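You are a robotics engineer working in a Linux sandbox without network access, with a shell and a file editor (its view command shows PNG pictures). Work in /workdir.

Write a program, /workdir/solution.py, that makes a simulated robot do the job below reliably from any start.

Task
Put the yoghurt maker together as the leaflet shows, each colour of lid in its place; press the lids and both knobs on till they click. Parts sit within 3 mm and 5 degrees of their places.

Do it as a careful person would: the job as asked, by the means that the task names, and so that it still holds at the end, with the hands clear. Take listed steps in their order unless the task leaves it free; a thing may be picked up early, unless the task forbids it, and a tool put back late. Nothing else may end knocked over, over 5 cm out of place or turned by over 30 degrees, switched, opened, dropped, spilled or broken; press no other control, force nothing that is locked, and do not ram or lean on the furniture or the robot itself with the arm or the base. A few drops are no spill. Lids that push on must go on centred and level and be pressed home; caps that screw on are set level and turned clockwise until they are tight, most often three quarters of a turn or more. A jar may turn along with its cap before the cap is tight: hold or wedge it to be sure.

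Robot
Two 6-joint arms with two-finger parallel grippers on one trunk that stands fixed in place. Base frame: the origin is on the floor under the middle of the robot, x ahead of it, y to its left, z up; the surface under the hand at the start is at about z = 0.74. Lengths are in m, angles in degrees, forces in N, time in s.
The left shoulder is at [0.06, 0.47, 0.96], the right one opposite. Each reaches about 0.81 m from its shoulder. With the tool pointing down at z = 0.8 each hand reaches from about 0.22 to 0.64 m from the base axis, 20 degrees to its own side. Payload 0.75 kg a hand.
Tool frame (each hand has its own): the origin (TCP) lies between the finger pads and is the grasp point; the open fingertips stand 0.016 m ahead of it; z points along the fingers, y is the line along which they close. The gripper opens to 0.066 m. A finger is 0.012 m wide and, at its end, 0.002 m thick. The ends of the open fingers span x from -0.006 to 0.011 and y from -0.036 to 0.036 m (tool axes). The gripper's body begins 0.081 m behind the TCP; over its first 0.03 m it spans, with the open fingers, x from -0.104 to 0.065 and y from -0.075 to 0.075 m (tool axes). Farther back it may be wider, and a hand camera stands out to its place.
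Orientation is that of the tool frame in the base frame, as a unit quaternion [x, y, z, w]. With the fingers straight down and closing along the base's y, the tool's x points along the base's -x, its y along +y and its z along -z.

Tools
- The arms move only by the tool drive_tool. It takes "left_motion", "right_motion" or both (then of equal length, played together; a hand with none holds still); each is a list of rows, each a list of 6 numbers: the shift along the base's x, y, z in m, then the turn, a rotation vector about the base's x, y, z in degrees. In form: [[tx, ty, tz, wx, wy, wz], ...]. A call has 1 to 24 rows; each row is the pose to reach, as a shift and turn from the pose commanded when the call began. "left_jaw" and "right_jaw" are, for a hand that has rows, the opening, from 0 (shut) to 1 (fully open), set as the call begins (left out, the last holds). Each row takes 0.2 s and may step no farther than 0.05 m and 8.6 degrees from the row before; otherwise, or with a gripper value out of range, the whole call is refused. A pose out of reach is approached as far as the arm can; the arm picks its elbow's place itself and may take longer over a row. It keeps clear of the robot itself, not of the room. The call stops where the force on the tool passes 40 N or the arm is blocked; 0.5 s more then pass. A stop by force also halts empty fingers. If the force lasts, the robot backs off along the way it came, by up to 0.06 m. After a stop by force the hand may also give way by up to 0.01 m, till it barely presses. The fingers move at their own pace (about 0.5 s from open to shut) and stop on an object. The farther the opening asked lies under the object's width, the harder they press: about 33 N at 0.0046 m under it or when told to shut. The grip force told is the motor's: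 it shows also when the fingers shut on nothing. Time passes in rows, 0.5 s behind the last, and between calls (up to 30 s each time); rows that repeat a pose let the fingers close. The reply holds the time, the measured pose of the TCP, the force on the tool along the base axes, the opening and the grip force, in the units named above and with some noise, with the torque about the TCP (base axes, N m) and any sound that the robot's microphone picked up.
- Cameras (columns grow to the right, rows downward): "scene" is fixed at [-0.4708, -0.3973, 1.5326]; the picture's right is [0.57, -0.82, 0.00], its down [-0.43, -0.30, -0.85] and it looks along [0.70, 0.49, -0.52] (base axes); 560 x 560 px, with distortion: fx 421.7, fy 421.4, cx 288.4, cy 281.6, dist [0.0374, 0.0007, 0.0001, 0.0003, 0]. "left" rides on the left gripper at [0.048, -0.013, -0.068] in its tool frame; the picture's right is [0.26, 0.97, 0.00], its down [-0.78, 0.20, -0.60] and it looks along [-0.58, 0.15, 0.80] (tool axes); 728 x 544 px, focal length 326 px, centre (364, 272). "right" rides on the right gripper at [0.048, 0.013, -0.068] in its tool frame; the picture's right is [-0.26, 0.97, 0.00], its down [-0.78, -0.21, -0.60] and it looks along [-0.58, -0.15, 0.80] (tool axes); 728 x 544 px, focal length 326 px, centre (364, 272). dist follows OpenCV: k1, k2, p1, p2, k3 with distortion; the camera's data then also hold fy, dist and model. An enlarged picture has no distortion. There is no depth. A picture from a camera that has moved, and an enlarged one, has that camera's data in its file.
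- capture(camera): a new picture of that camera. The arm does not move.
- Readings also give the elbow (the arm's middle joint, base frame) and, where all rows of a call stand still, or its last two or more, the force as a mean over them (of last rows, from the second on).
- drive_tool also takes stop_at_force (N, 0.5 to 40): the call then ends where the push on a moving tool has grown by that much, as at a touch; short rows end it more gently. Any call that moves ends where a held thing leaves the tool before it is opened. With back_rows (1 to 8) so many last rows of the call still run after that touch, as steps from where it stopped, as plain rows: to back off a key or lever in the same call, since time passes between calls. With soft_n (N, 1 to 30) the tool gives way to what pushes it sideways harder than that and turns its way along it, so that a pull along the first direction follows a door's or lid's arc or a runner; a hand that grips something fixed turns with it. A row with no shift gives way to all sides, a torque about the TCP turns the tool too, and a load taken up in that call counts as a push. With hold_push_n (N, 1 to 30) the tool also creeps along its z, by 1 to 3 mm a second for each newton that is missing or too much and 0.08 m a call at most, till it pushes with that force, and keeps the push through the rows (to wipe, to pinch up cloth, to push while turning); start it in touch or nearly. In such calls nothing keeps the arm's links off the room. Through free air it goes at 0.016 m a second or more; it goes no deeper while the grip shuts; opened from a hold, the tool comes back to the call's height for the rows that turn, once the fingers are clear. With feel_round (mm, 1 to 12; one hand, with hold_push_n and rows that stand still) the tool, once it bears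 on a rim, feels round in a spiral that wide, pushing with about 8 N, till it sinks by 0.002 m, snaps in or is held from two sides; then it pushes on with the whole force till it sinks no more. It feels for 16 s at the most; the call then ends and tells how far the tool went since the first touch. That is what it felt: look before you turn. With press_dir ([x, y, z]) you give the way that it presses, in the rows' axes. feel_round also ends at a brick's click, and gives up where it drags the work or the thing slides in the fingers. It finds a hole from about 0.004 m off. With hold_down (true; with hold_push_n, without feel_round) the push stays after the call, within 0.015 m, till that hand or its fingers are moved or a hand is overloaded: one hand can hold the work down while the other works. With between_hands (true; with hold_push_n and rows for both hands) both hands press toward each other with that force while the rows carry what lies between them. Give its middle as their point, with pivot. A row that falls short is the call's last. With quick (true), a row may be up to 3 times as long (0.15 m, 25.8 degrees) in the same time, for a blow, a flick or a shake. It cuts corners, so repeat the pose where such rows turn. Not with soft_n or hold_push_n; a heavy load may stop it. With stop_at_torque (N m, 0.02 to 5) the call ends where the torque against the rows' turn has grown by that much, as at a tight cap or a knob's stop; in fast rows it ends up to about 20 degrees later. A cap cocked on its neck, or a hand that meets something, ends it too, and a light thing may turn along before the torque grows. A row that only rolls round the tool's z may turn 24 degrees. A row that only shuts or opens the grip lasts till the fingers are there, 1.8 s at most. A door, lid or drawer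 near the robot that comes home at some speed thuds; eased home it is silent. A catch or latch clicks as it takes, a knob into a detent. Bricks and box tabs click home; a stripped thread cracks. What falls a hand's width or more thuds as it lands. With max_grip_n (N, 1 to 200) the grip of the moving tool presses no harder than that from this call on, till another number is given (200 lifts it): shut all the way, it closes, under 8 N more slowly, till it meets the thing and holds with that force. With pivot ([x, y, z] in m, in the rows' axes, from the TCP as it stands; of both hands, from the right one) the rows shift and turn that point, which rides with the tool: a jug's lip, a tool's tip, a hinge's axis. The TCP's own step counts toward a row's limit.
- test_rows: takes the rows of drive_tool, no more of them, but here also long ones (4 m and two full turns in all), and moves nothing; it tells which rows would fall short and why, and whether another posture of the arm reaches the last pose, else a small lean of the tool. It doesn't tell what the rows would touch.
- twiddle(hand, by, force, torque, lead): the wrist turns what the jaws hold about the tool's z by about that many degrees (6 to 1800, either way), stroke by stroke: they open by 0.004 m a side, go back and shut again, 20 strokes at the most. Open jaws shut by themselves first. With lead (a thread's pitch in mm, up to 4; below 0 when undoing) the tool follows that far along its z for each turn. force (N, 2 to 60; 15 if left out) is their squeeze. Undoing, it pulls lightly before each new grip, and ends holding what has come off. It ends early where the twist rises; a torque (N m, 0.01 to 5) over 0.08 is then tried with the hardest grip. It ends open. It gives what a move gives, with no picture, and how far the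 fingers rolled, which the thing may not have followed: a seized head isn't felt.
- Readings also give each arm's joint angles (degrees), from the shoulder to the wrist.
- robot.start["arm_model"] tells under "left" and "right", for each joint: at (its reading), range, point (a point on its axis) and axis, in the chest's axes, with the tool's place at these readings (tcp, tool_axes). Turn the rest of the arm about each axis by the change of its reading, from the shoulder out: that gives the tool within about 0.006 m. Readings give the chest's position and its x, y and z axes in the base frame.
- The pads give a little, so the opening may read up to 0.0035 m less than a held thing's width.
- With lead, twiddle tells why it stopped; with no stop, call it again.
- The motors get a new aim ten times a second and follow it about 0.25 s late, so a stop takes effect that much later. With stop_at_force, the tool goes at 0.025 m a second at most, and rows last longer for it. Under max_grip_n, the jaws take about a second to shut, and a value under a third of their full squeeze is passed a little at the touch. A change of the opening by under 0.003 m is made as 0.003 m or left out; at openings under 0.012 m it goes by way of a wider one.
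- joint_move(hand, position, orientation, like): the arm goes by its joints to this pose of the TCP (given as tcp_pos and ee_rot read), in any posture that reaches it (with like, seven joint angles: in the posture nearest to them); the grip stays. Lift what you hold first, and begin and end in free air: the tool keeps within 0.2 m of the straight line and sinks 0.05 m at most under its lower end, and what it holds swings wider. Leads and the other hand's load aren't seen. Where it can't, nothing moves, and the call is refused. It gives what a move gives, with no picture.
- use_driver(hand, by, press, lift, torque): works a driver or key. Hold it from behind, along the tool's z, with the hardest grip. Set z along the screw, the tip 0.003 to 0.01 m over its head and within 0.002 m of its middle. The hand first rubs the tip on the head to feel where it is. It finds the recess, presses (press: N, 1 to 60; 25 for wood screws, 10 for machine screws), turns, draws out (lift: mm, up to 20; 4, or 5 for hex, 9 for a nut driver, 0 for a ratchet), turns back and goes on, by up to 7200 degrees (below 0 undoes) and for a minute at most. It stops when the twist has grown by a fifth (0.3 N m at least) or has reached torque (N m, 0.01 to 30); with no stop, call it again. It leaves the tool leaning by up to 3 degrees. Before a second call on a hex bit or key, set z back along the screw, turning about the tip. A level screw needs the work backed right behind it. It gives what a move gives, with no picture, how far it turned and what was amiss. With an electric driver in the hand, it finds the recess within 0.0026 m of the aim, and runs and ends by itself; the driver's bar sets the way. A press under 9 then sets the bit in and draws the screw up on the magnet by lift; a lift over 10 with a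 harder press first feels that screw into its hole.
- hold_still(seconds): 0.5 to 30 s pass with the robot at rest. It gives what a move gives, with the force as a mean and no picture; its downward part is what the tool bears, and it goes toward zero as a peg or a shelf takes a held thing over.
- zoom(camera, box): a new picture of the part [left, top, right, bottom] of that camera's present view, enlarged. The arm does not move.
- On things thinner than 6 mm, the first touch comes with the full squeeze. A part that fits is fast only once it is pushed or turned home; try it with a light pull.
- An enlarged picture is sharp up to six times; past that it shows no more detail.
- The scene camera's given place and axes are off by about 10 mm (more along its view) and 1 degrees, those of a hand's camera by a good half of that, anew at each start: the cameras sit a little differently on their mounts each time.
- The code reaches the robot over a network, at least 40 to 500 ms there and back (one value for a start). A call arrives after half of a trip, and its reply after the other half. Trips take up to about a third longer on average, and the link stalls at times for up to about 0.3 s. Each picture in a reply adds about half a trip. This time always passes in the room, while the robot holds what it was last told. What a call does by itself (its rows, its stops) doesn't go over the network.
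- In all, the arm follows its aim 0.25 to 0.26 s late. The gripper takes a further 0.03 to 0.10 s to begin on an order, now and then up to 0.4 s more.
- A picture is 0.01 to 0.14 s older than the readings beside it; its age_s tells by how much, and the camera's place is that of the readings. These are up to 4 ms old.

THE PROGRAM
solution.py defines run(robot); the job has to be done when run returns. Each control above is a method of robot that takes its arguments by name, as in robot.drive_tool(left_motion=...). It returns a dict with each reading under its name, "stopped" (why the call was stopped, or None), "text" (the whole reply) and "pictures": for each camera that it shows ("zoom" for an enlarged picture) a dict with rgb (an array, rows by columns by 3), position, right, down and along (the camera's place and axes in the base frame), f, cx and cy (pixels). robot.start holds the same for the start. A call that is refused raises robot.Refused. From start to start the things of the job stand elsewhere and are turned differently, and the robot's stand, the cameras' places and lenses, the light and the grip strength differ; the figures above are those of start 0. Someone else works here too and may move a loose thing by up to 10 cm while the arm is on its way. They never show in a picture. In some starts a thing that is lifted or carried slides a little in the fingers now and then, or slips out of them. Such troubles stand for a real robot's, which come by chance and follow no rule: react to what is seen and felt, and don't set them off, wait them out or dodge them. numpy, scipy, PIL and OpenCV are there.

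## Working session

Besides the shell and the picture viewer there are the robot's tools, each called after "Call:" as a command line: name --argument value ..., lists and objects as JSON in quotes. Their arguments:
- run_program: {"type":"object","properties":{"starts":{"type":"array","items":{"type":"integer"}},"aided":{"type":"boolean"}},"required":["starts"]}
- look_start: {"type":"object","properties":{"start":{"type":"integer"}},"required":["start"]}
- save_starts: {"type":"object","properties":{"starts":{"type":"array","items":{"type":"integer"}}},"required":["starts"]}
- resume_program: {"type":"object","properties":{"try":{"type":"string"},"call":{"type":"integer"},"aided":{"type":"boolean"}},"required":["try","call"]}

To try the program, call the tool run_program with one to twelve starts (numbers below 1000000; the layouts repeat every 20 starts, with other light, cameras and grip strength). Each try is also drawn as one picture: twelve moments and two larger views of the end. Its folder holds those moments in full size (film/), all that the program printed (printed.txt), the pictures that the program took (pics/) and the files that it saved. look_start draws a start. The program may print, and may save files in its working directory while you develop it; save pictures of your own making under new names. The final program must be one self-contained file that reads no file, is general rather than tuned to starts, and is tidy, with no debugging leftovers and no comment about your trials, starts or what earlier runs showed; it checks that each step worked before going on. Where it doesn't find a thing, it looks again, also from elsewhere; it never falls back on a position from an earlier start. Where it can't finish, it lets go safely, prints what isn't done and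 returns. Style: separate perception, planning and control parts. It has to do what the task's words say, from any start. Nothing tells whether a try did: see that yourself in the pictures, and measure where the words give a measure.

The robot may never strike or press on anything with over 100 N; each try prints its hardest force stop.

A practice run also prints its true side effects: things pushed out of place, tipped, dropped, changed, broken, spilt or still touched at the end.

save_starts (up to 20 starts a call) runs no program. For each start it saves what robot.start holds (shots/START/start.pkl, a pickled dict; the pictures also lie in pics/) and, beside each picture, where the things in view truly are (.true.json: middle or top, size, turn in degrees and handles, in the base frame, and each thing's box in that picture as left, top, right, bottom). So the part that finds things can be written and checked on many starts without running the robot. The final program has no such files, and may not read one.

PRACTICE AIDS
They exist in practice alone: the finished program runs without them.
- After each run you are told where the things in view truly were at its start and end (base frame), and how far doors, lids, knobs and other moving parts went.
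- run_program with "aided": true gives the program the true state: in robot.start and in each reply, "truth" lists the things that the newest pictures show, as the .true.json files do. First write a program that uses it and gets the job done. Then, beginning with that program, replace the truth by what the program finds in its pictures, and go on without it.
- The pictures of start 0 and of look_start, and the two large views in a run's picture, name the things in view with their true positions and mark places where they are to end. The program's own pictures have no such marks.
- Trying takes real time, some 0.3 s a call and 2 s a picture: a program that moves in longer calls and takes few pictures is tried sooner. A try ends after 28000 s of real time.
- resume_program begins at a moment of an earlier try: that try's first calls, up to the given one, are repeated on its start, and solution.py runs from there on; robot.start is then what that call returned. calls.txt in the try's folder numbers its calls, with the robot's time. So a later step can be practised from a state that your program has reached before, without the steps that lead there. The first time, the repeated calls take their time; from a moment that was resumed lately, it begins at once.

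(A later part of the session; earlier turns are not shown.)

```bash
cd /workdir && cat src/00_head.py src/10_geometry.py src/20_shapes.py src/22_parts.py src/25_model.py
```

```text
"""Assembles the yoghurt maker."""

from collections import Counter, deque
from contextlib import suppress
from dataclasses import dataclass
from functools import lru_cache
from itertools import islice, product

import cv2
import numpy as np
from scipy.optimize import least_squares
from scipy.spatial.transform import Rotation

# ---------------------------------------------------------------------------
# Geometry. A pose is a 4 x 4 matrix; lengths are in m, angles in radians.
# ---------------------------------------------------------------------------

MM = 1e-3
DEG = np.pi / 180
UP = np.array([0.0, 0.0, 1.0])
CIRCLE = np.array([(np.cos(angle), np.sin(angle), 0) for angle in np.arange(0, 360, 15) * DEG])


def turn(vector):
    """Rotation matrix (or matrices) of a rotation vector."""
    return Rotation.from_rotvec(vector).as_matrix()


def turn_vector(matrix):
    return Rotation.from_matrix(matrix).as_rotvec()


def pose_of(position=(0, 0, 0), rotation=None):
    pose = np.eye(4)
    pose[:3, 3] = position
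    if rotation is not None:
        pose[:3, :3] = rotation
    return pose


def inverse(pose):
    return pose_of(-pose[:3, :3].T @ pose[:3, 3], pose[:3, :3].T)


def carry(pose, points):
    """Points of the pose's frame, in the outer frame."""
    return np.asarray(points, float) @ pose[:3, :3].T + pose[:3, 3]


def shifted(pose, shift):
    moved = pose.copy()
    moved[..., :3, 3] += shift
    return moved


def twisted(pose, twist, pivot):
    """The pose turned by twist[3:] about the pivot, then shifted by twist[:3]."""
    spin = turn(twist[3:])
    return pose_of(pivot + spin @ (pose[:3, 3] - pivot) + twist[:3], spin @ pose[:3, :3])


def difference(goal, pose):
    """Shift and turn that lead from a pose to the goal; also for stacks of poses."""
    spin = goal[..., :3, :3] @ np.swapaxes(pose[..., :3, :3], -1, -2)
    return np.concatenate([(goal - pose)[..., :3, 3], turn_vector(spin)], axis=-1)


def between(start, goal, share):
    return twisted(start, share * difference(goal, start), start[:3, 3])


def standing(position, yaw=0.0):
    return pose_of(position, turn(yaw * UP))


def lying(foot, heading):
    """The pose whose z axis points along the heading and whose x axis points down."""
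    return pose_of(foot, turn(heading * UP) @ turn([0, 90 * DEG, 0]))


def unit(vectors):
    return vectors / np.maximum(np.linalg.norm(vectors, axis=-1, keepdims=True), 1e-12)


def flat(vector):
    return np.asarray(vector) * [1, 1, 0]


def length(vector):
    return float(np.linalg.norm(vector))


def level(angle):
    """Horizontal unit vector with this bearing."""
    return np.array([np.cos(angle), np.sin(angle), 0.0])


def bearing(vector):
    return float(np.arctan2(vector[1], vector[0]))


def wrapped(angle):
    return (angle + np.pi) % (2 * np.pi) - np.pi


def aligning(start, end):
    """Rotation vector of the shortest turn from one unit vector to another."""
    axis = np.cross(start, end)
    return unit(axis) * np.arctan2(length(axis), start @ end)


def tilt_of(pose):
    return length(aligning(pose[:3, 2], UP))


def is_upright(pose):
    return tilt_of(pose) < 45 * DEG


def resting(pose, foot):
    """How a part that is turned about like this rests with its foot here."""
    return standing(foot) if is_upright(pose) else lying(foot, bearing(pose[:3, 2]))


# ---------------------------------------------------------------------------
# The things of the job, as solids of revolution with their foot at z = 0.
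# ---------------------------------------------------------------------------


class Shape:
    """What a thing shows to a camera and what it hides.

    rings:  x, y, r, z, near, far: a round edge; near and far are the signs of the change in
            lightness going outward across it, on the camera's side and beyond (0: either).
    sides:  x, y, r, z0, z1: a cylinder, seen as two straight outlines.
    solids: x, y, inner r, outer r, z0, z1: a tube that hides what is behind it.
    lines:  x0, y0, z0, x1, y1, z1: a straight edge.
    """

    def __init__(self, rings=(), sides=(), solids=(), lines=(), scale=MM):
        self.rings = np.reshape(rings, (-1, 6)) * ([scale] * 4 + [1, 1])
        self.sides = np.reshape(sides, (-1, 5)) * scale
        self.solids = np.reshape(solids, (-1, 6)) * scale
        self.lines = np.reshape(lines, (-1, 6)) * scale

    def at(self, offset):
        x, y, z = offset
        return Shape(self.rings + [x, y, 0, z, 0, 0], self.sides + [x, y, 0, z, z],
                     self.solids + [x, y, 0, 0, z, z], self.lines + [x, y, z] * 2, scale=1)

    def __add__(self, other):
        return Shape(*(np.vstack([getattr(self, name), getattr(other, name)])
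                       for name in ("rings", "sides", "solids", "lines")), scale=1)

    def blank(self):
        """The same solid without edges."""
        return Shape(solids=self.solids, scale=1)

    def edge_points(self, eye, step):
        """Points on the edges, `step` radians apart as seen from the eye, with the edge's
        direction, the direction outward across it and the expected sign."""
        found = []

        def add(points, along, outward, sign):
            sight = unit(points - eye)
            swept = np.cumsum(np.r_[0.5 * step, np.linalg.norm(np.diff(sight, axis=0), axis=1)])
            keep = np.flatnonzero(np.diff(np.floor(swept / step)) > 0)
            found.append([np.broadcast_to(v, points.shape)[keep] for v in (points, along, outward)]
                         + [np.broadcast_to(sign, len(points))[keep]])

        def count(size, place):
            return int(np.clip(3 * size / (step * length(place - eye)), 8, 2000))

        for x, y, r, z, near, far in self.rings:
            centre = np.array([x, y, z])
            angle = np.linspace(0, 2 * np.pi, count(2 * np.pi * r, centre))
            outward = np.c_[np.cos(angle), np.sin(angle), 0 * angle]
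            facing = outward @ (eye - centre) > r
            add(centre + r * outward, np.cross(UP, outward), outward, np.where(facing, near, far))
        for x, y, r, z0, z1 in self.sides:
            toward = eye[:2] - [x, y]
            if length(toward) > 1.05 * r:
                heights = np.linspace(z0, z1, count(z1 - z0, np.array([x, y, z0])))
                for hand in (-1, 1):
                    outward = level(bearing(toward) + hand * np.arccos(r / length(toward)))
                    add([x, y, 0] + r * outward + np.outer(heights, UP), UP, outward, 0)
        for start, end in self.lines.reshape(-1, 2, 3):
            along = unit(end - start)
            add(np.linspace(start, end, count(length(end - start), start)), along,
                unit(np.cross(along, start - eye)), 0)
        return [np.concatenate(column) for column in zip(*found)]

    def hides(self, eye, points, margin=-0.2 * MM):
        """Which points lie behind the solids, grown by the margin."""
        ray = points - eye
        run = ray[:, 0] ** 2 + ray[:, 1] ** 2 + 1e-12
        rise = np.where(np.abs(ray[:, 2]) < 1e-9, 1e-9, ray[:, 2])
        hidden = np.zeros(len(points), bool)
        for x, y, inner, outer, z0, z1 in self.solids:
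            offset = eye[:2] - [x, y]
            slope = ray[:, :2] @ offset
            ends = np.clip((np.array([[z0 - margin], [z1 + margin]]) - eye[2]) / rise, 0, 1)
            first, last = ends.min(0), ends.max(0)
            stops = np.array([np.clip(-slope / run, first, last), first, last])
            square = run * stops ** 2 + 2 * slope * stops + offset @ offset
            hidden |= ((last > first) & (square[0] < (outer + margin) ** 2)
                       & (square.max(0) > max(inner - margin, 0) ** 2 * (inner > 0)))
        return hidden


def rings(*edges):
    return [(0, 0, r, z, 0, 0) for r, z in edges]


def turned_part(edges, drums, bore=0):
    """A round part from its visible edges (r, z) and its drums (r, z0, z1), in mm."""
    return Shape(rings(*edges), [(0, 0, *drum) for drum in drums if drum[2] - drum[1] > 5],
                 [(0, 0, bore, *drum) for drum in drums])


@dataclass(frozen=True, eq=False)
class Kind:
    """A sort of loose part."""

    name: str
    shape: Shape
    radius: float
    height: float
    rim: tuple              # r and z of the edge by which it is sought
    width: float            # between the fingers
    tips: float             # height over its foot down to which the fingertips reach
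    lead: float             # how far it goes into or over what takes it
    play: float             # how far it may sit off the middle of its seat
    clicks: bool
    colours: tuple


JAR = Kind("jar",
           turned_part([(23, 0.5), (23, 52), (20.75, 60.5), (19.7, 62), (17.75, 62)],
                       [(23, 0, 52), (20.75, 52, 60.5), (19.7, 52, 62)], bore=17.75)
           + turned_part([], [(23, 0, 4)]),
           23 * MM, 62 * MM, (18.7 * MM, 62 * MM), 46 * MM, 36 * MM, 12 * MM, 0.7 * MM, False,
           ("terracotta",))
LID = Kind("lid",
           turned_part([(24.5, 0), (24.5, 12), (23.5, 13)], [(24.5, 0, 12), (23.5, 12, 13)]),
           24.5 * MM, 13 * MM, (24.2 * MM, 12 * MM), 49 * MM, 2.5 * MM, 10 * MM, 0, True,
           ("white", "yellow", "red", "blue"))
TIMER_KNOB = Kind("timer knob",
                  turned_part([(13.9, 0), (13.9, 15.7), (12.35, 18)],
                              [(13.9, 0, 15.7), (12.35, 15.7, 18)]),
                  14 * MM, 18 * MM, (13.3 * MM, 16.5 * MM), 27.5 * MM, 4 * MM, 9 * MM, 0, True,
                  ("black",))
DOME_KNOB = Kind("dome knob",
                 turned_part([(12, 0), (16, 14), (16, 23), (13, 26)],
                             [(12, 0, 14), (16, 14, 23), (13, 23, 26)]),
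                 16 * MM, 26 * MM, (15.5 * MM, 23 * MM), 32 * MM, 11 * MM, 10 * MM, 0, True,
                 ("green",))

DOME_TOP = 59.5 * MM
STUD = turned_part([(12, 0), (4, 0), (3, 10)], [(4, 0, 9), (3, 9, 10)])
DOME = Kind("dome",
            Shape(rings((98.3, 0), (100.7, 54.5)), [(0, 0, 101, 0, 54)]) + STUD.at(DOME_TOP * UP),
            101 * MM, 69.5 * MM, (100.7 * MM, 54.5 * MM), 8 * MM, 61 * MM, 8 * MM, 2.5 * MM,
            False, ("clear",))

# Colours as a and b over L + 16 in Lab, which a brighter light leaves the same.
TINTS = {"terracotta": (0.36, 0.46), "red": (0.8, 0.55), "yellow": (0.07, 0.74),
         "blue": (0.1, -0.55), "green": (-0.3, 0.0), "white": (0.03, 0.12), "black": (0.03, 0.12)}
PRINT_STRENGTH = 0.6    # the leaflet's colours are this much paler than the parts'

# The base. Its x axis points away from the control box, so that its y points to the left.
SOCKETS = [np.array([0, 0, 30 * MM])] + [65 * MM * level(angle * DEG) + 30 * MM * UP
                                         for angle in (30, 90, 150, 210, 270, 330)]
JAR_SHOULDER = 52 * MM
SHAFT = np.array([-124, 0, 30]) * MM
DOME_SEAT = np.array([0, 0, 48]) * MM
BASE_RADIUS = 103 * MM
LIP = (94.7 * MM, 56 * MM)

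SOCKET = Shape(rings=[(0, 0, 23.7, 0, -1, -1), (0, 0, 27, 0, 1, 1), (0, 0, 23.7, 10.2, 0, 0),
                      (0, 0, 25, 12, 0, 1), (0, 0, 27, 12, -1, 0)],
               solids=[(0, 0, 23.7, 27, -1, 10.2), (0, 0, 25, 27, 10, 12)])
BOWL = Shape(rings=[(0, 0, 93.85, 56, 1, 1), (0, 0, 95.5, 56, -1, 0), (0, 0, 103, 48, 0, 0)],
             solids=[(0, 0, 93.85, 95.5, 0, 56), (0, 0, 93.85, 103, 0, 48)])
CONTROL_BOX = (Shape(rings=[(-124, -28, 3, 30, 1, 1)])
               + turned_part([(3, 8), (2, 9)], [(3, 0, 8)]).at(SHAFT))
BOX_OUTLINE = Shape(lines=[(-147, -38, 27, -147, 38, 27), (-140, 44.5, 27, -98, 44.5, 27),
                           (-140, -44.5, 27, -98, -44.5, 27)])
EMPTY_BASE = sum((SOCKET.at(socket) for socket in SOCKETS), BOWL + CONTROL_BOX)

# The leaflet: x up along its slope, y to the left, z out of its face.
LEAFLET_SIZE = (305 * MM, 420 * MM)
LEAFLET_LEAN = turn([0, -60 * DEG, 0])
PANELS = Shape(lines=[(12, y, 0, 275, y, 0) for y in (-100.5, 0, 100.5)]
               + [(5, y, 0, 305, y, 0) for y in (-210, 210)]
               + [(x, -200, 0, x, 200, 0) for x in (5, 143.6, 274.8, 305)])

# Its view from above, with the control box at the bottom: the lids in the order of SOCKETS.
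PLAN_CENTRE = np.array([78.8, -151.5, 0]) * MM
PLAN_LIDS = [PLAN_CENTRE + 0.412 * flat(socket) for socket in SOCKETS]
PLAN = sum((Shape(rings((10, 0))).at(lid) for lid in PLAN_LIDS),
           Shape(rings((42, 0))).at(PLAN_CENTRE))
LEAFLET = PANELS + PLAN

TABLE = 0.74
TRAY = 0.746


# The hand, in the tool's frame. Each section of a finger gives z, the span in x, and the span
# in y, counted outward from the plane of the pad.
FINGER = np.array([(16, -1.2, 8.6, 0, 2.2), (-25, -16.2, 16.8, 4, 20.1), (-45, -23.6, 24, 6, 25),
                   (-56, -27, 34, 7, 26), (-78, -20, 24, 7, 26)]) * MM
HAND_BODY = np.array([(-25, 25, -75, 75, -111, -78), (42, 68, -25, 25, -100, -64),
                      (-104, -40, -28, 28, -140, -98)]) * MM
PINCH = np.array([3, 0, 10]) * MM
FULL_OPENING = 66 * MM


def finger_sections(opening):
    """Corners of the fingers: by finger, section and corner."""
    return np.array([[[(x, side * (opening / 2 + y), z) for x in (x0, x1) for y in (y0, y1)]
                      for z, x0, x1, y0, y1 in FINGER] for side in (-1, 1)])


def finger_outlines(opening):
    """The edges of the fingers that a hand's camera sees against the background."""
    lines = []
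    for tip, middle, back, *_ in finger_sections(opening):
        lines += [np.r_[tip[0], tip[2]], np.r_[tip[0], back[0]], np.r_[tip[3], middle[3]]]
    return Shape(lines=lines, scale=1)


def hand_points(opening):
    """Points spread over the hand's surface."""
    sections = finger_sections(opening)
    fingers = np.linspace(sections[:, :-1], sections[:, 1:], 5, endpoint=False)
    boxes = [np.stack(np.meshgrid(np.linspace(x0, x1, 3), np.linspace(y0, y1, 5), [z0, z1]), -1)
             for x0, x1, y0, y1, z0, z1 in HAND_BODY]
    return np.vstack([points.reshape(-1, 3) for points in [fingers] + boxes])


# ---------------------------------------------------------------------------
# An arm's kinematics, and how the true arm differs from its readings.
# ---------------------------------------------------------------------------

JOINTS = [0, 1, 3, 4, 5, 6]


class Chain:
    """The six joints of an arm, as the robot describes them. Works on stacks, too."""

    def __init__(self, start, side):
        model = start["arm_model"][side]
        chest = pose_of(start["chest position"], np.transpose(start["chest axes"]))
        self.rest = np.radians(model["at"])[JOINTS]
        self.limits = np.radians(model["range"])[JOINTS]
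        self.points = carry(chest, model["point"])[JOINTS]
        self.axes = unit(np.array(model["axis"])[JOINTS] @ chest[:3, :3].T)
        self.tool = pose_of(carry(chest, model["tcp"]),
                            turn(turn_vector(chest[:3, :3] @ np.transpose(model["tool_axes"]))))
        self.screws = np.zeros((6, 4, 4))
        self.screws[:, :3, :3] = np.cross(np.eye(3), self.axes[:, None])
        self.screws[:, :3, 3] = np.cross(self.points, self.axes)
        self.shoulder = self.points[1]
        self.wrist = carry(inverse(self.tool), self.points[4])

    def frames(self, joints):
        angles = (joints - self.rest)[..., None, None]
        steps = (np.eye(4) + np.sin(angles) * self.screws
                 + (1 - np.cos(angles)) * (self.screws @ self.screws))
        for k in range(1, 6):
            steps[..., k, :, :] = steps[..., k - 1, :, :] @ steps[..., k, :, :]
        return steps

    def forward(self, joints):
        return self.frames(joints)[..., 5, :, :] @ self.tool

    def effects(self, joints):
        """The tool's pose, and the twist that each joint gives it."""
        frames = self.frames(joints)
        tool = frames[..., 5, :, :] @ self.tool
        axes = (frames[..., :3, :3] @ self.axes[..., None])[..., 0]
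        points = (frames[..., :3, :3] @ self.points[..., None])[..., 0] + frames[..., :3, 3]
        return tool, np.concatenate([np.cross(axes, tool[..., None, :3, 3] - points), axes], -1)

    def solve(self, poses, joints, rounds=30):
        """Joint angles for the poses, by damped Newton steps from the given ones."""
        joints = np.broadcast_to(joints, poses.shape[:-2] + (6,))
        for _ in range(rounds):
            tool, effects = self.effects(joints)
            step = np.linalg.solve(effects @ np.swapaxes(effects, -1, -2) + 1e-5 * np.eye(6),
                                   effects @ difference(poses, tool)[..., None])[..., 0]
            largest = np.abs(step).max(-1, keepdims=True)
            joints = joints + step * 0.3 / np.maximum(largest, 0.3)
            if largest.max() < 1e-6:
                break
        return joints


class ArmModel:
    """True poses of the tool and its camera for the joint angles that the motors read."""

    # Likely sizes of the errors: joint zeros, the camera's shift and turn, the arm's shift.
    LIKELY = np.r_[np.array([2, 1.5, 1.5, 4, 3, 3]) * DEG, np.array([4, 4, 10]) * MM,
                   [0.6 * DEG] * 3, [1 * MM] * 3]
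    REACH = (0.21, 0.588)
    WRIST_BEND = 14 * DEG

    def __init__(self, start, side):
        self.chain = Chain(start, side)
        self.mount = inverse(tool_reading(start, side)) @ camera_reading(start["pictures"][side])
        self.errors = np.zeros(len(self.LIKELY))

    def lens(self):
        """The camera's pose in the tool's frame."""
        return self.mount @ pose_of(self.errors[6:9], turn(self.errors[9:12]))

    def tool(self, joints):
        return shifted(self.chain.forward(joints + self.errors[:6]), self.errors[12:])

    def camera(self, joints):
        return self.tool(joints) @ self.lens()

    def joints_for(self, poses, near):
        zeros = self.errors[:6]
        return self.chain.solve(shifted(poses, -self.errors[12:]), near + zeros) - zeros

    def levers(self, joints, point):
        """How each joint moves a point that is given in the tool's frame."""
        tool, effects = self.chain.effects(joints + self.errors[:6])
        return effects[:, :3] + np.cross(effects[:, 3:], tool[:3, :3] @ point)

    def heading_to(self, point):
        return bearing(point - self.chain.shoulder)

    def stretch(self, poses):
        """Distance of the wrist from the shoulder."""
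        wrists = poses[..., :3, :3] @ self.chain.wrist + poses[..., :3, 3]
        return np.linalg.norm(wrists - self.chain.shoulder, axis=-1)

    def posture(self, poses):
        """Joint angles for a stack of poses, sought from a posture with the wrist bent downward."""
        seeds = np.tile(np.radians([0, 20, 90, 0, 60, 0]), (len(poses), 1))
        ahead = self.heading_to(self.chain.forward(seeds[0])[:3, 3])
        seeds[:, 0] = [wrapped(self.heading_to(point) - ahead) for point in poses[:, :3, 3]]
        return self.joints_for(poses, seeds)

    def reaches(self, poses):
        """Which of a stack of poses the arm takes with ease."""
        chain, stretch = self.chain, self.stretch(poses)
        good = (stretch > self.REACH[0]) & (stretch < self.REACH[1])
        if good.any():
            joints = self.posture(poses[good])
            room = np.minimum(joints - chain.limits[:, 0], chain.limits[:, 1] - joints).min(1)
            miss = np.abs(difference(poses[good], self.tool(joints))).max(1)
            good[good] = ((miss < 1e-3) & (room > 8 * DEG) & (joints[:, 4] > self.WRIST_BEND)
                          & (np.abs(joints[:, 3]) < 65 * DEG))
        return good


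def tool_reading(reply, side):
    return pose_of(reply[f"{side}_tcp_pos"],
                   Rotation.from_quat(reply[f"{side}_ee_rot"]).as_matrix())


def camera_reading(picture):
    axes = np.column_stack([picture["right"], picture["down"], picture["along"]])
    return pose_of(picture["position"], turn(turn_vector(axes)))


def tool_rotation(heading, tilt):
    """Fingers down and closing level, tipped outward along the heading; the camera is inward."""
    return turn(heading * UP) @ turn([0, np.pi - tilt, 0])
```

```bash
cd /workdir && cat src/30_fit.py src/32_find.py
```

```text
# ---------------------------------------------------------------------------
# Perception: pictures, and fitting a shape's edges to them.
# ---------------------------------------------------------------------------


class View:
    """A picture, with the poses of the tool and of its camera (x right, y down, z along)."""

    def __init__(self, picture, tool, lens):
        self.rgb = picture["rgb"]
        self.height, self.width = self.rgb.shape[:2]
        self.focal = picture["f"]
        self.centre = np.array([picture["cx"], picture["cy"]]) - 0.5
        self.tool, self.camera = tool, tool @ lens
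        smooth = cv2.GaussianBlur(self.rgb.astype(np.float32) / 255, (0, 0), 0.8)
        self.lab = cv2.cvtColor(smooth, cv2.COLOR_RGB2Lab)
        self.covered = np.zeros((self.height, self.width), bool)

    @property
    def eye(self):
        return self.camera[:3, 3]

    def project(self, points):
        local = (points - self.eye) @ self.camera[:3, :3]
        return self.centre + self.focal * local[..., :2] / np.maximum(local[..., 2:], 1e-3)

    def rays(self, pixels):
        slopes = (np.asarray(pixels, float) - self.centre) / self.focal
        local = np.concatenate([slopes, np.ones_like(slopes[..., :1])], axis=-1)
        return unit(local @ self.camera[:3, :3].T)

    def on_plane(self, pixels, height):
        rays = self.rays(pixels)
        return self.eye + rays * (height - self.eye[2]) / np.minimum(rays[..., 2:], -1e-3)

    def look_up(self, image, pixels):
        columns = np.clip(np.rint(pixels[..., 0]), 0, self.width - 1).astype(int)
        rows = np.clip(np.rint(pixels[..., 1]), 0, self.height - 1).astype(int)
        return image[rows, columns]

    def shows(self, pixels, border=5):
        inside = (pixels > border) & (pixels < [self.width - 1 - border, self.height - 1 - border])
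        return inside.all(-1) & ~self.look_up(self.covered, pixels)

    @lru_cache(maxsize=6)
    def edge_field(self, blur):
        """For each pixel: the lightness gradient and the doubled direction of the colour
        gradient, both levelled to at most one and spread over `blur` pixels."""
        if blur:
            return cv2.GaussianBlur(self.edge_field(0), (0, 0), blur)
        gx, gy = (cv2.Sobel(self.lab, cv2.CV_32F, *order) / 8 for order in ((1, 0), (0, 1)))
        xx, yy, xy = (gx * gx).sum(2), (gy * gy).sum(2), (gx * gy).sum(2)
        strength = np.sqrt(xx + yy)
        light = ~self.covered / (strength + 3 * float(np.median(strength)) + 0.3)
        colour = light / (strength + 1e-6)
        return np.dstack([gx[..., 0] * light, gy[..., 0] * light,
                          (xx - yy) * colour, 2 * xy * colour])

    def edge_profiles(self, pixels, normals, reach):
        """Offsets along the normals, and the change of colour there over two pixels."""
        offsets = np.arange(-reach - 1.5, reach + 1.51, 0.5)
        sideways = normals[:, ::-1] * [-1, 1]
        colour = 0
        for step in (-1.5, 0, 1.5):
            spots = (pixels + step * sideways)[:, None] + normals[:, None] * offsets[:, None]
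            colour = colour + cv2.remap(self.lab, spots.astype(np.float32), None,
                                        cv2.INTER_LINEAR, borderMode=cv2.BORDER_REPLICATE) / 3
        return offsets[2:-2], colour[:, 4:] - colour[:, :-4]


@dataclass
class Fit:
    """A shape's pose in a picture, and how well the picture bears it out."""

    pose: np.ndarray
    support: float          # share of the edge points in view that lie on an edge
    matched: int            # their number
    strain: float           # distance from the expected pose, in standard deviations
    spread: np.ndarray      # covariance of the shift of the shape's foot and of its turn

    def good(self, support=0.5, matched=25):
        return self.support >= support and self.matched >= matched

    def worth(self):
        """The support, lessened where it rests on few points."""
        return self.support * self.matched / (self.matched + 5)

    def refuted(self):
        """Whether much of the shape ought to be in view, and is not there."""
        return self.support < 0.25 and self.matched > 250 * self.support


def freedom(pivot, origin, shifts=(0, 0, 0), turns=(0, 0, 0), axes=np.eye(3)):
    """Twists about the origin, one standard deviation each, for shifts along the axes and
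    turns about the axes through the pivot."""
    columns = [np.r_[size * axis, 0, 0, 0] for size, axis in zip(shifts, axes.T) if size]
    columns += [size * np.r_[np.cross(axis, origin - pivot), axis]
                for size, axis in zip(turns, axes.T) if size]
    return np.array(columns).T


class EdgeFitter:
    """Finds the pose near an expected one at which a shape's edges lie on the picture's."""

    def __init__(self, view, shape, expected, twists, screens=(), spacing=5):
        self.view, self.shape, self.expected, self.screens = view, shape, expected, screens
        values, vectors = np.linalg.eigh(twists @ twists.T)
        keep = values > 1e-12
        self.twists = vectors[:, keep] * np.sqrt(values[keep])
        self.size = self.twists.shape[1]
        self.step = spacing / view.focal

    def pose(self, x):
        return twisted(self.expected, self.twists @ x, self.expected[:3, 3])

    def samples(self, x):
        """The visible edge points in the shape's frame, their pixels, normals and signs."""
        view, pose = self.view, self.pose(x)
        eye = carry(inverse(pose), view.eye)
        local, along, outward, sign = self.shape.edge_points(eye, self.step)
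        points = carry(pose, local)
        pixels = view.project(points)
        seen = view.shows(pixels) & ((points - view.eye) @ view.camera[:3, 2] > 0.02)
        seen &= ~self.shape.hides(eye, local)
        for shape, place in self.screens:
            back = inverse(place)
            seen &= ~shape.hides(carry(back, view.eye), carry(back, points), 1.2 * MM)
        tangents = unit(view.project(carry(pose, local + 1e-5 * along)) - pixels)
        normals = tangents[:, ::-1] * [-1, 1]
        out = view.project(carry(pose, local + 1e-5 * outward)) - pixels
        normals *= np.where((normals * out).sum(1) < 0, -1, 1)[:, None]
        return local[seen], pixels[seen], normals[seen], sign[seen]

    def scores(self, xs, samples, blur):
        """Mean edge evidence under the samples for each row of xs."""
        stride = max(1, len(samples[0]) // 300)
        local, _, normals, sign = (column[::stride] for column in samples)
        twists = xs @ self.twists.T
        arms = local @ self.expected[:3, :3].T
        points = arms @ turn(twists[:, 3:]).transpose(0, 2, 1)
        points += (self.expected[:3, 3] + twists[:, :3])[:, None]
        nx, ny = normals.T
        either = np.where(sign == 0, 1.0, 0.4)
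        weights = np.c_[0.6 * sign * nx, 0.6 * sign * ny,
                        either * (nx * nx - ny * ny), either * 2 * nx * ny]
        field = self.view.look_up(self.view.edge_field(blur), self.view.project(points))
        return np.einsum("knc,nc->k", field, weights.astype(np.float32)) / len(local)

    def search(self, rng, draws):
        """Cross-entropy search from the prior, on ever sharper edge fields."""
        mean, scatter = np.zeros(self.size), np.eye(self.size) * 1.3 ** 2
        for count, blur in zip([4] + [1] * 7, (4, 4, 2.5, 2.5, 1.5, 1.5, 1, 1)):
            samples = self.samples(mean)
            if len(samples[0]) < 6:
                break
            xs = rng.multivariate_normal(mean, scatter, count * draws)
            worth = self.scores(xs, samples, blur) * (1 - 0.006 * (xs ** 2).sum(1))
            best = xs[np.argsort(-worth)[:max(8, draws // 20)]]
            mean = best[:len(best) // 2].mean(0)
            scatter = 0.7 * np.atleast_2d(np.cov(best.T)) + 0.3 * scatter * 0.5
        return mean

    def matches(self, samples, reach):
        """For each sample: the offset of the nearest strong edge, and whether there is one."""
        _, pixels, normals, sign = samples
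        offsets, change = self.view.edge_profiles(pixels, normals, reach)
        strength = np.linalg.norm(change, axis=2) * (change[..., 0] * sign[:, None] >= 0)
        middle = strength[:, 1:-1]
        peak = (middle >= strength[:, :-2]) & (middle > strength[:, 2:]) & (middle > 1.5)
        worth = peak * np.sqrt(middle) * np.exp(-(offsets[1:-1] / reach) ** 2)
        rows, best = np.arange(len(pixels)), worth.argmax(1) + 1
        before, top, after = (strength[rows, best + k] for k in (-1, 0, 1))
        exact = 0.25 * (before - after) / np.minimum(before - 2 * top + after, -1e-6)
        return offsets[best] + np.clip(exact, -0.5, 0.5), worth.max(1) > 0

    def refine(self, x, reaches=(4, 3, 2, 2)):
        """Robust Gauss-Newton steps onto the nearest edges."""
        view, information = self.view, np.eye(self.size)
        for reach in reaches:
            samples = self.samples(x)
            local, pixels, normals, _ = samples
            if len(local) < 6:
                return Fit(self.expected, 0.0, 0, 0.0, self.twists @ self.twists.T)
            offsets, found = self.matches(samples, reach)
            targets = pixels + normals * offsets[:, None]

            def misses(at):
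                return ((view.project(carry(self.pose(at), local)) - targets) * normals).sum(1)

            miss = misses(x)
            slopes = np.array([misses(x + 1e-3 * e) - miss for e in np.eye(self.size)]).T * 1e3
            for _ in range(3):
                weights = found / (1 + (3 * miss / reach) ** 2) ** 2
                information = (slopes.T * weights) @ slopes + np.eye(self.size)
                x = x - np.linalg.solve(information, (slopes.T * weights) @ miss + x)
                miss = misses(x)
        on_edge = found & (np.abs(miss) < 0.9)
        spread = self.twists @ np.linalg.inv(information) @ self.twists.T
        return Fit(self.pose(x), float(on_edge.mean()), int(on_edge.sum()), length(x), spread)

    def fit(self, tries=2, draws=250):
        rng = np.random.default_rng(0)
        seeds = [np.zeros(self.size)] + [self.search(rng, draws) for _ in range(tries)]
        fits = [self.refine(x) for x in seeds]
        return max(fits, key=lambda fit: fit.matched * fit.support * (1 - 0.006 * fit.strain ** 2))


# ---------------------------------------------------------------------------
# Perception: finding things anywhere in a picture.
# ---------------------------------------------------------------------------


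def finger_mask(view, opening, margin):
    """The pixels that the fingers cover, with a margin in pixels."""
    mask = np.zeros((view.height, view.width), np.uint8)
    for sections in finger_sections(opening):
        for piece in zip(sections[:-1], sections[1:]):
            corners = carry(view.tool, np.vstack(piece))
            points = np.linspace(corners[:, None], corners[None], 9).reshape(-1, 3)
            points = points[(points - view.eye) @ view.camera[:3, 2] > 2 * MM]
            if len(points):
                cv2.fillConvexPoly(mask, cv2.convexHull(view.project(points).astype(np.int32)), 1)
    return cv2.dilate(mask, np.ones((2 * margin + 1,) * 2, np.uint8)) > 0


def find_fingers(picture, lens):
    """The camera's pose in the tool's frame, and the fit of the open fingers that gives it."""
    view = View(picture, np.eye(4), lens)
    twists = freedom(view.eye, np.zeros(3), ArmModel.LIKELY[6:9], ArmModel.LIKELY[9:12],
                     lens[:3, :3])
    fit = EdgeFitter(view, finger_outlines(FULL_OPENING), np.eye(4), twists).fit(6, 600)
    return inverse(fit.pose) @ lens, fit


class Overhead:
    """A picture spread out on a level plane, with rows along x and columns along y."""

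    CELL = 1.5 * MM
    GRID = np.stack(np.meshgrid(np.arange(0.14, 0.92, CELL), np.arange(-0.68, 0.68, CELL),
                                indexing="ij"), axis=-1).astype(np.float32)

    def __init__(self, view, height):
        points = np.dstack([self.GRID, np.full(self.GRID.shape[:2], height, np.float32)])
        pixels = view.project(points).astype(np.float32)
        steep = unit(view.eye - points)[..., 2] > 0.35
        self.seen = view.shows(pixels) & steep
        self.lab = cv2.remap(view.lab, pixels, None, cv2.INTER_LINEAR)

    def edges(self):
        """Doubled direction of the colour gradient, levelled to at most one; and what is seen."""
        gx, gy = (cv2.Sobel(self.lab, cv2.CV_32F, *order) / 8 for order in ((0, 1), (1, 0)))
        xx, yy, xy = (gx * gx).sum(2), (gy * gy).sum(2), (gx * gy).sum(2)
        strength = np.sqrt(xx + yy)
        weight = self.seen / ((strength + 1e-6) * (strength + 1.5))
        return np.array([(xx - yy) * weight, 2 * xy * weight, self.seen])

    def likeness(self, colour):
        """From 0 to 1, how much each cell has this colour."""
        apart = np.linalg.norm(tint_of(self.lab) - TINTS[colour], axis=2)
        return self.seen * np.exp(-(apart / 0.15) ** 2)


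def tint_of(lab):
    return lab[..., 1:] / (lab[..., :1] + 16)


def cell_offsets(reach):
    """The x and y of the cells within this reach of a middle one."""
    cells = int(reach / Overhead.CELL) + 1
    return np.mgrid[-cells:cells + 1, -cells:cells + 1] * Overhead.CELL


def gather(image, kernel):
    return cv2.filter2D(image.astype(np.float32), -1, kernel, borderType=cv2.BORDER_CONSTANT)


def outline_worth(edges, band, normals):
    """For each cell, the evidence for edges with these normals in the band about it; `edges` is
    the sum of Overhead.edges over the pictures."""
    along, across, seen = edges
    band = band / band.sum()
    return ((gather(along, band * np.cos(2 * normals)) + gather(across, band * np.sin(2 * normals)))
            / (gather(seen, band) + 0.5))


def peak_cells(worth, apart, count):
    window = np.ones((int(apart / Overhead.CELL) | 1,) * 2, np.uint8)
    cells = np.argwhere((worth == cv2.dilate(worth, window)) & (worth > 0.05))
    return map(tuple, cells[np.argsort(-worth[tuple(cells.T)])[:count]])


def ring_centres(views, rim, floor, count, width=1.2 * MM):
    """The feet of the things that best show this rim, (r, z), standing on the floor."""
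    radius, height = rim
    dx, dy = cell_offsets(radius + 2 * width)
    worth = outline_worth(sum(Overhead(view, floor + height).edges() for view in views),
                          np.exp(-0.5 * ((np.hypot(dx, dy) - radius) / width) ** 2),
                          np.arctan2(dy, dx))
    return [np.r_[Overhead.GRID[cell], floor]
            for cell in peak_cells(worth, min(radius, 0.03), count)]


def bar_middles(views, kind, floor, count):
    """Middles and headings of the bars that are most like a part of this kind on its side."""
    height, edges, likeness = floor + kind.radius, 0, 0
    for plane in (Overhead(view, height) for view in views):
        edges, likeness = edges + plane.edges(), likeness + plane.likeness(kind.colours[0])
    dx, dy = cell_offsets(kind.height)
    headings, worths = np.arange(0, 180, 15) * DEG, []
    for heading in headings:
        along, across = np.abs(np.tensordot(turn(-heading * UP)[:2, :2], [dx, dy], 1))
        beside = along < 0.45 * kind.height
        sides = beside * np.exp(-0.5 * ((across - 1.08 * kind.radius) / (2.5 * MM)) ** 2)
        body = beside * (across < kind.radius) / (beside * (across < kind.radius)).sum()
        colour = gather(likeness, body) / (gather(edges[2], body) + 0.5)
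        worths.append(outline_worth(edges, sides, heading + 90 * DEG) * colour * 3)
    return [(np.r_[Overhead.GRID[cell], height], headings[np.argmax([w[cell] for w in worths])])
            for cell in peak_cells(np.max(worths, axis=0), 2 * kind.radius, count)]


def find_base(view, shape, shake):
    """Fit of the base wherever it stands; `shake` is how far the camera may be off: (m, rad)."""
    fits = []
    for foot in ring_centres([view], LIP, TABLE, 2, width=2 * MM + shake[0] / 2):
        twists = np.hstack([freedom(foot, foot, [shake[0] + 3 * MM] * 2 + [shake[0]],
                                    [shake[1], shake[1], 7 * DEG])])
        for yaw in (0, -20 * DEG, 20 * DEG):
            fits.append(EdgeFitter(view, shape, standing(foot, yaw), twists).fit(2, 500))
            if fits[-1].good(0.65, 300):
                return fits[-1]
    return max(fits, key=lambda fit: fit.support * fit.matched, default=None)


def fit_base(view, shape, expected, screens=()):
    """Fit of the base within a few millimetres of where it is expected."""
    foot = expected[:3, 3]
    twists = np.hstack([freedom(foot, foot, [2 * MM, 2 * MM, 0.7 * MM], [0, 0, 1.5 * DEG]),
                        freedom(view.eye, foot, turns=[0.1 * DEG] * 3)])
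    return EdgeFitter(view, shape, expected, twists, screens).fit(2)


def on_table(pose):
    return standing(np.r_[pose[:2, 3], TABLE], bearing(pose[:3, 0]))


def shows_box(view, base):
    """Whether the picture shows the control box where this pose of the base has it."""
    twists = freedom(base[:3, 3], base[:3, 3], [1 * MM] * 3)
    shape = BOX_OUTLINE + CONTROL_BOX + BOWL.blank()
    return EdgeFitter(view, shape, base, twists, spacing=3).fit(1).good(0.55, 40)


def find_leaflet(views, behind):
    """The leaflet's pose, sought on a grid about the point `behind` and then fitted."""
    expected = pose_of(behind, LEAFLET_LEAN)
    twists = freedom(behind, behind, [0.05, 0.08, 0], [0, 0, 7 * DEG])
    fitters = [EdgeFitter(view, LEAFLET, expected, twists, spacing=12) for view in views]
    samples = [fitter.samples(np.zeros(3)) for fitter in fitters]
    steps = np.stack(np.meshgrid(np.arange(-2, 2.01, 0.1), np.arange(-2, 2.01, 0.1),
                                 np.arange(-2, 2.01, 0.4)), axis=-1).reshape(-1, 3)
    xs = np.linalg.lstsq(fitters[0].twists, twists @ steps.T, rcond=None)[0].T
    worth = sum(len(seen[0]) * fitter.scores(xs, seen, 2.5)
                for fitter, seen in zip(fitters, samples) if len(seen[0]))
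    best = fitters[0].pose(xs[np.argmax(worth)])
    twists = freedom(best[:3, 3], best[:3, 3], [4 * MM, 4 * MM, 1 * MM], [0, 0, 1.5 * DEG])
    return max((EdgeFitter(view, LEAFLET, best, twists).fit(1) for view in views),
               key=lambda fit: fit.matched)
```

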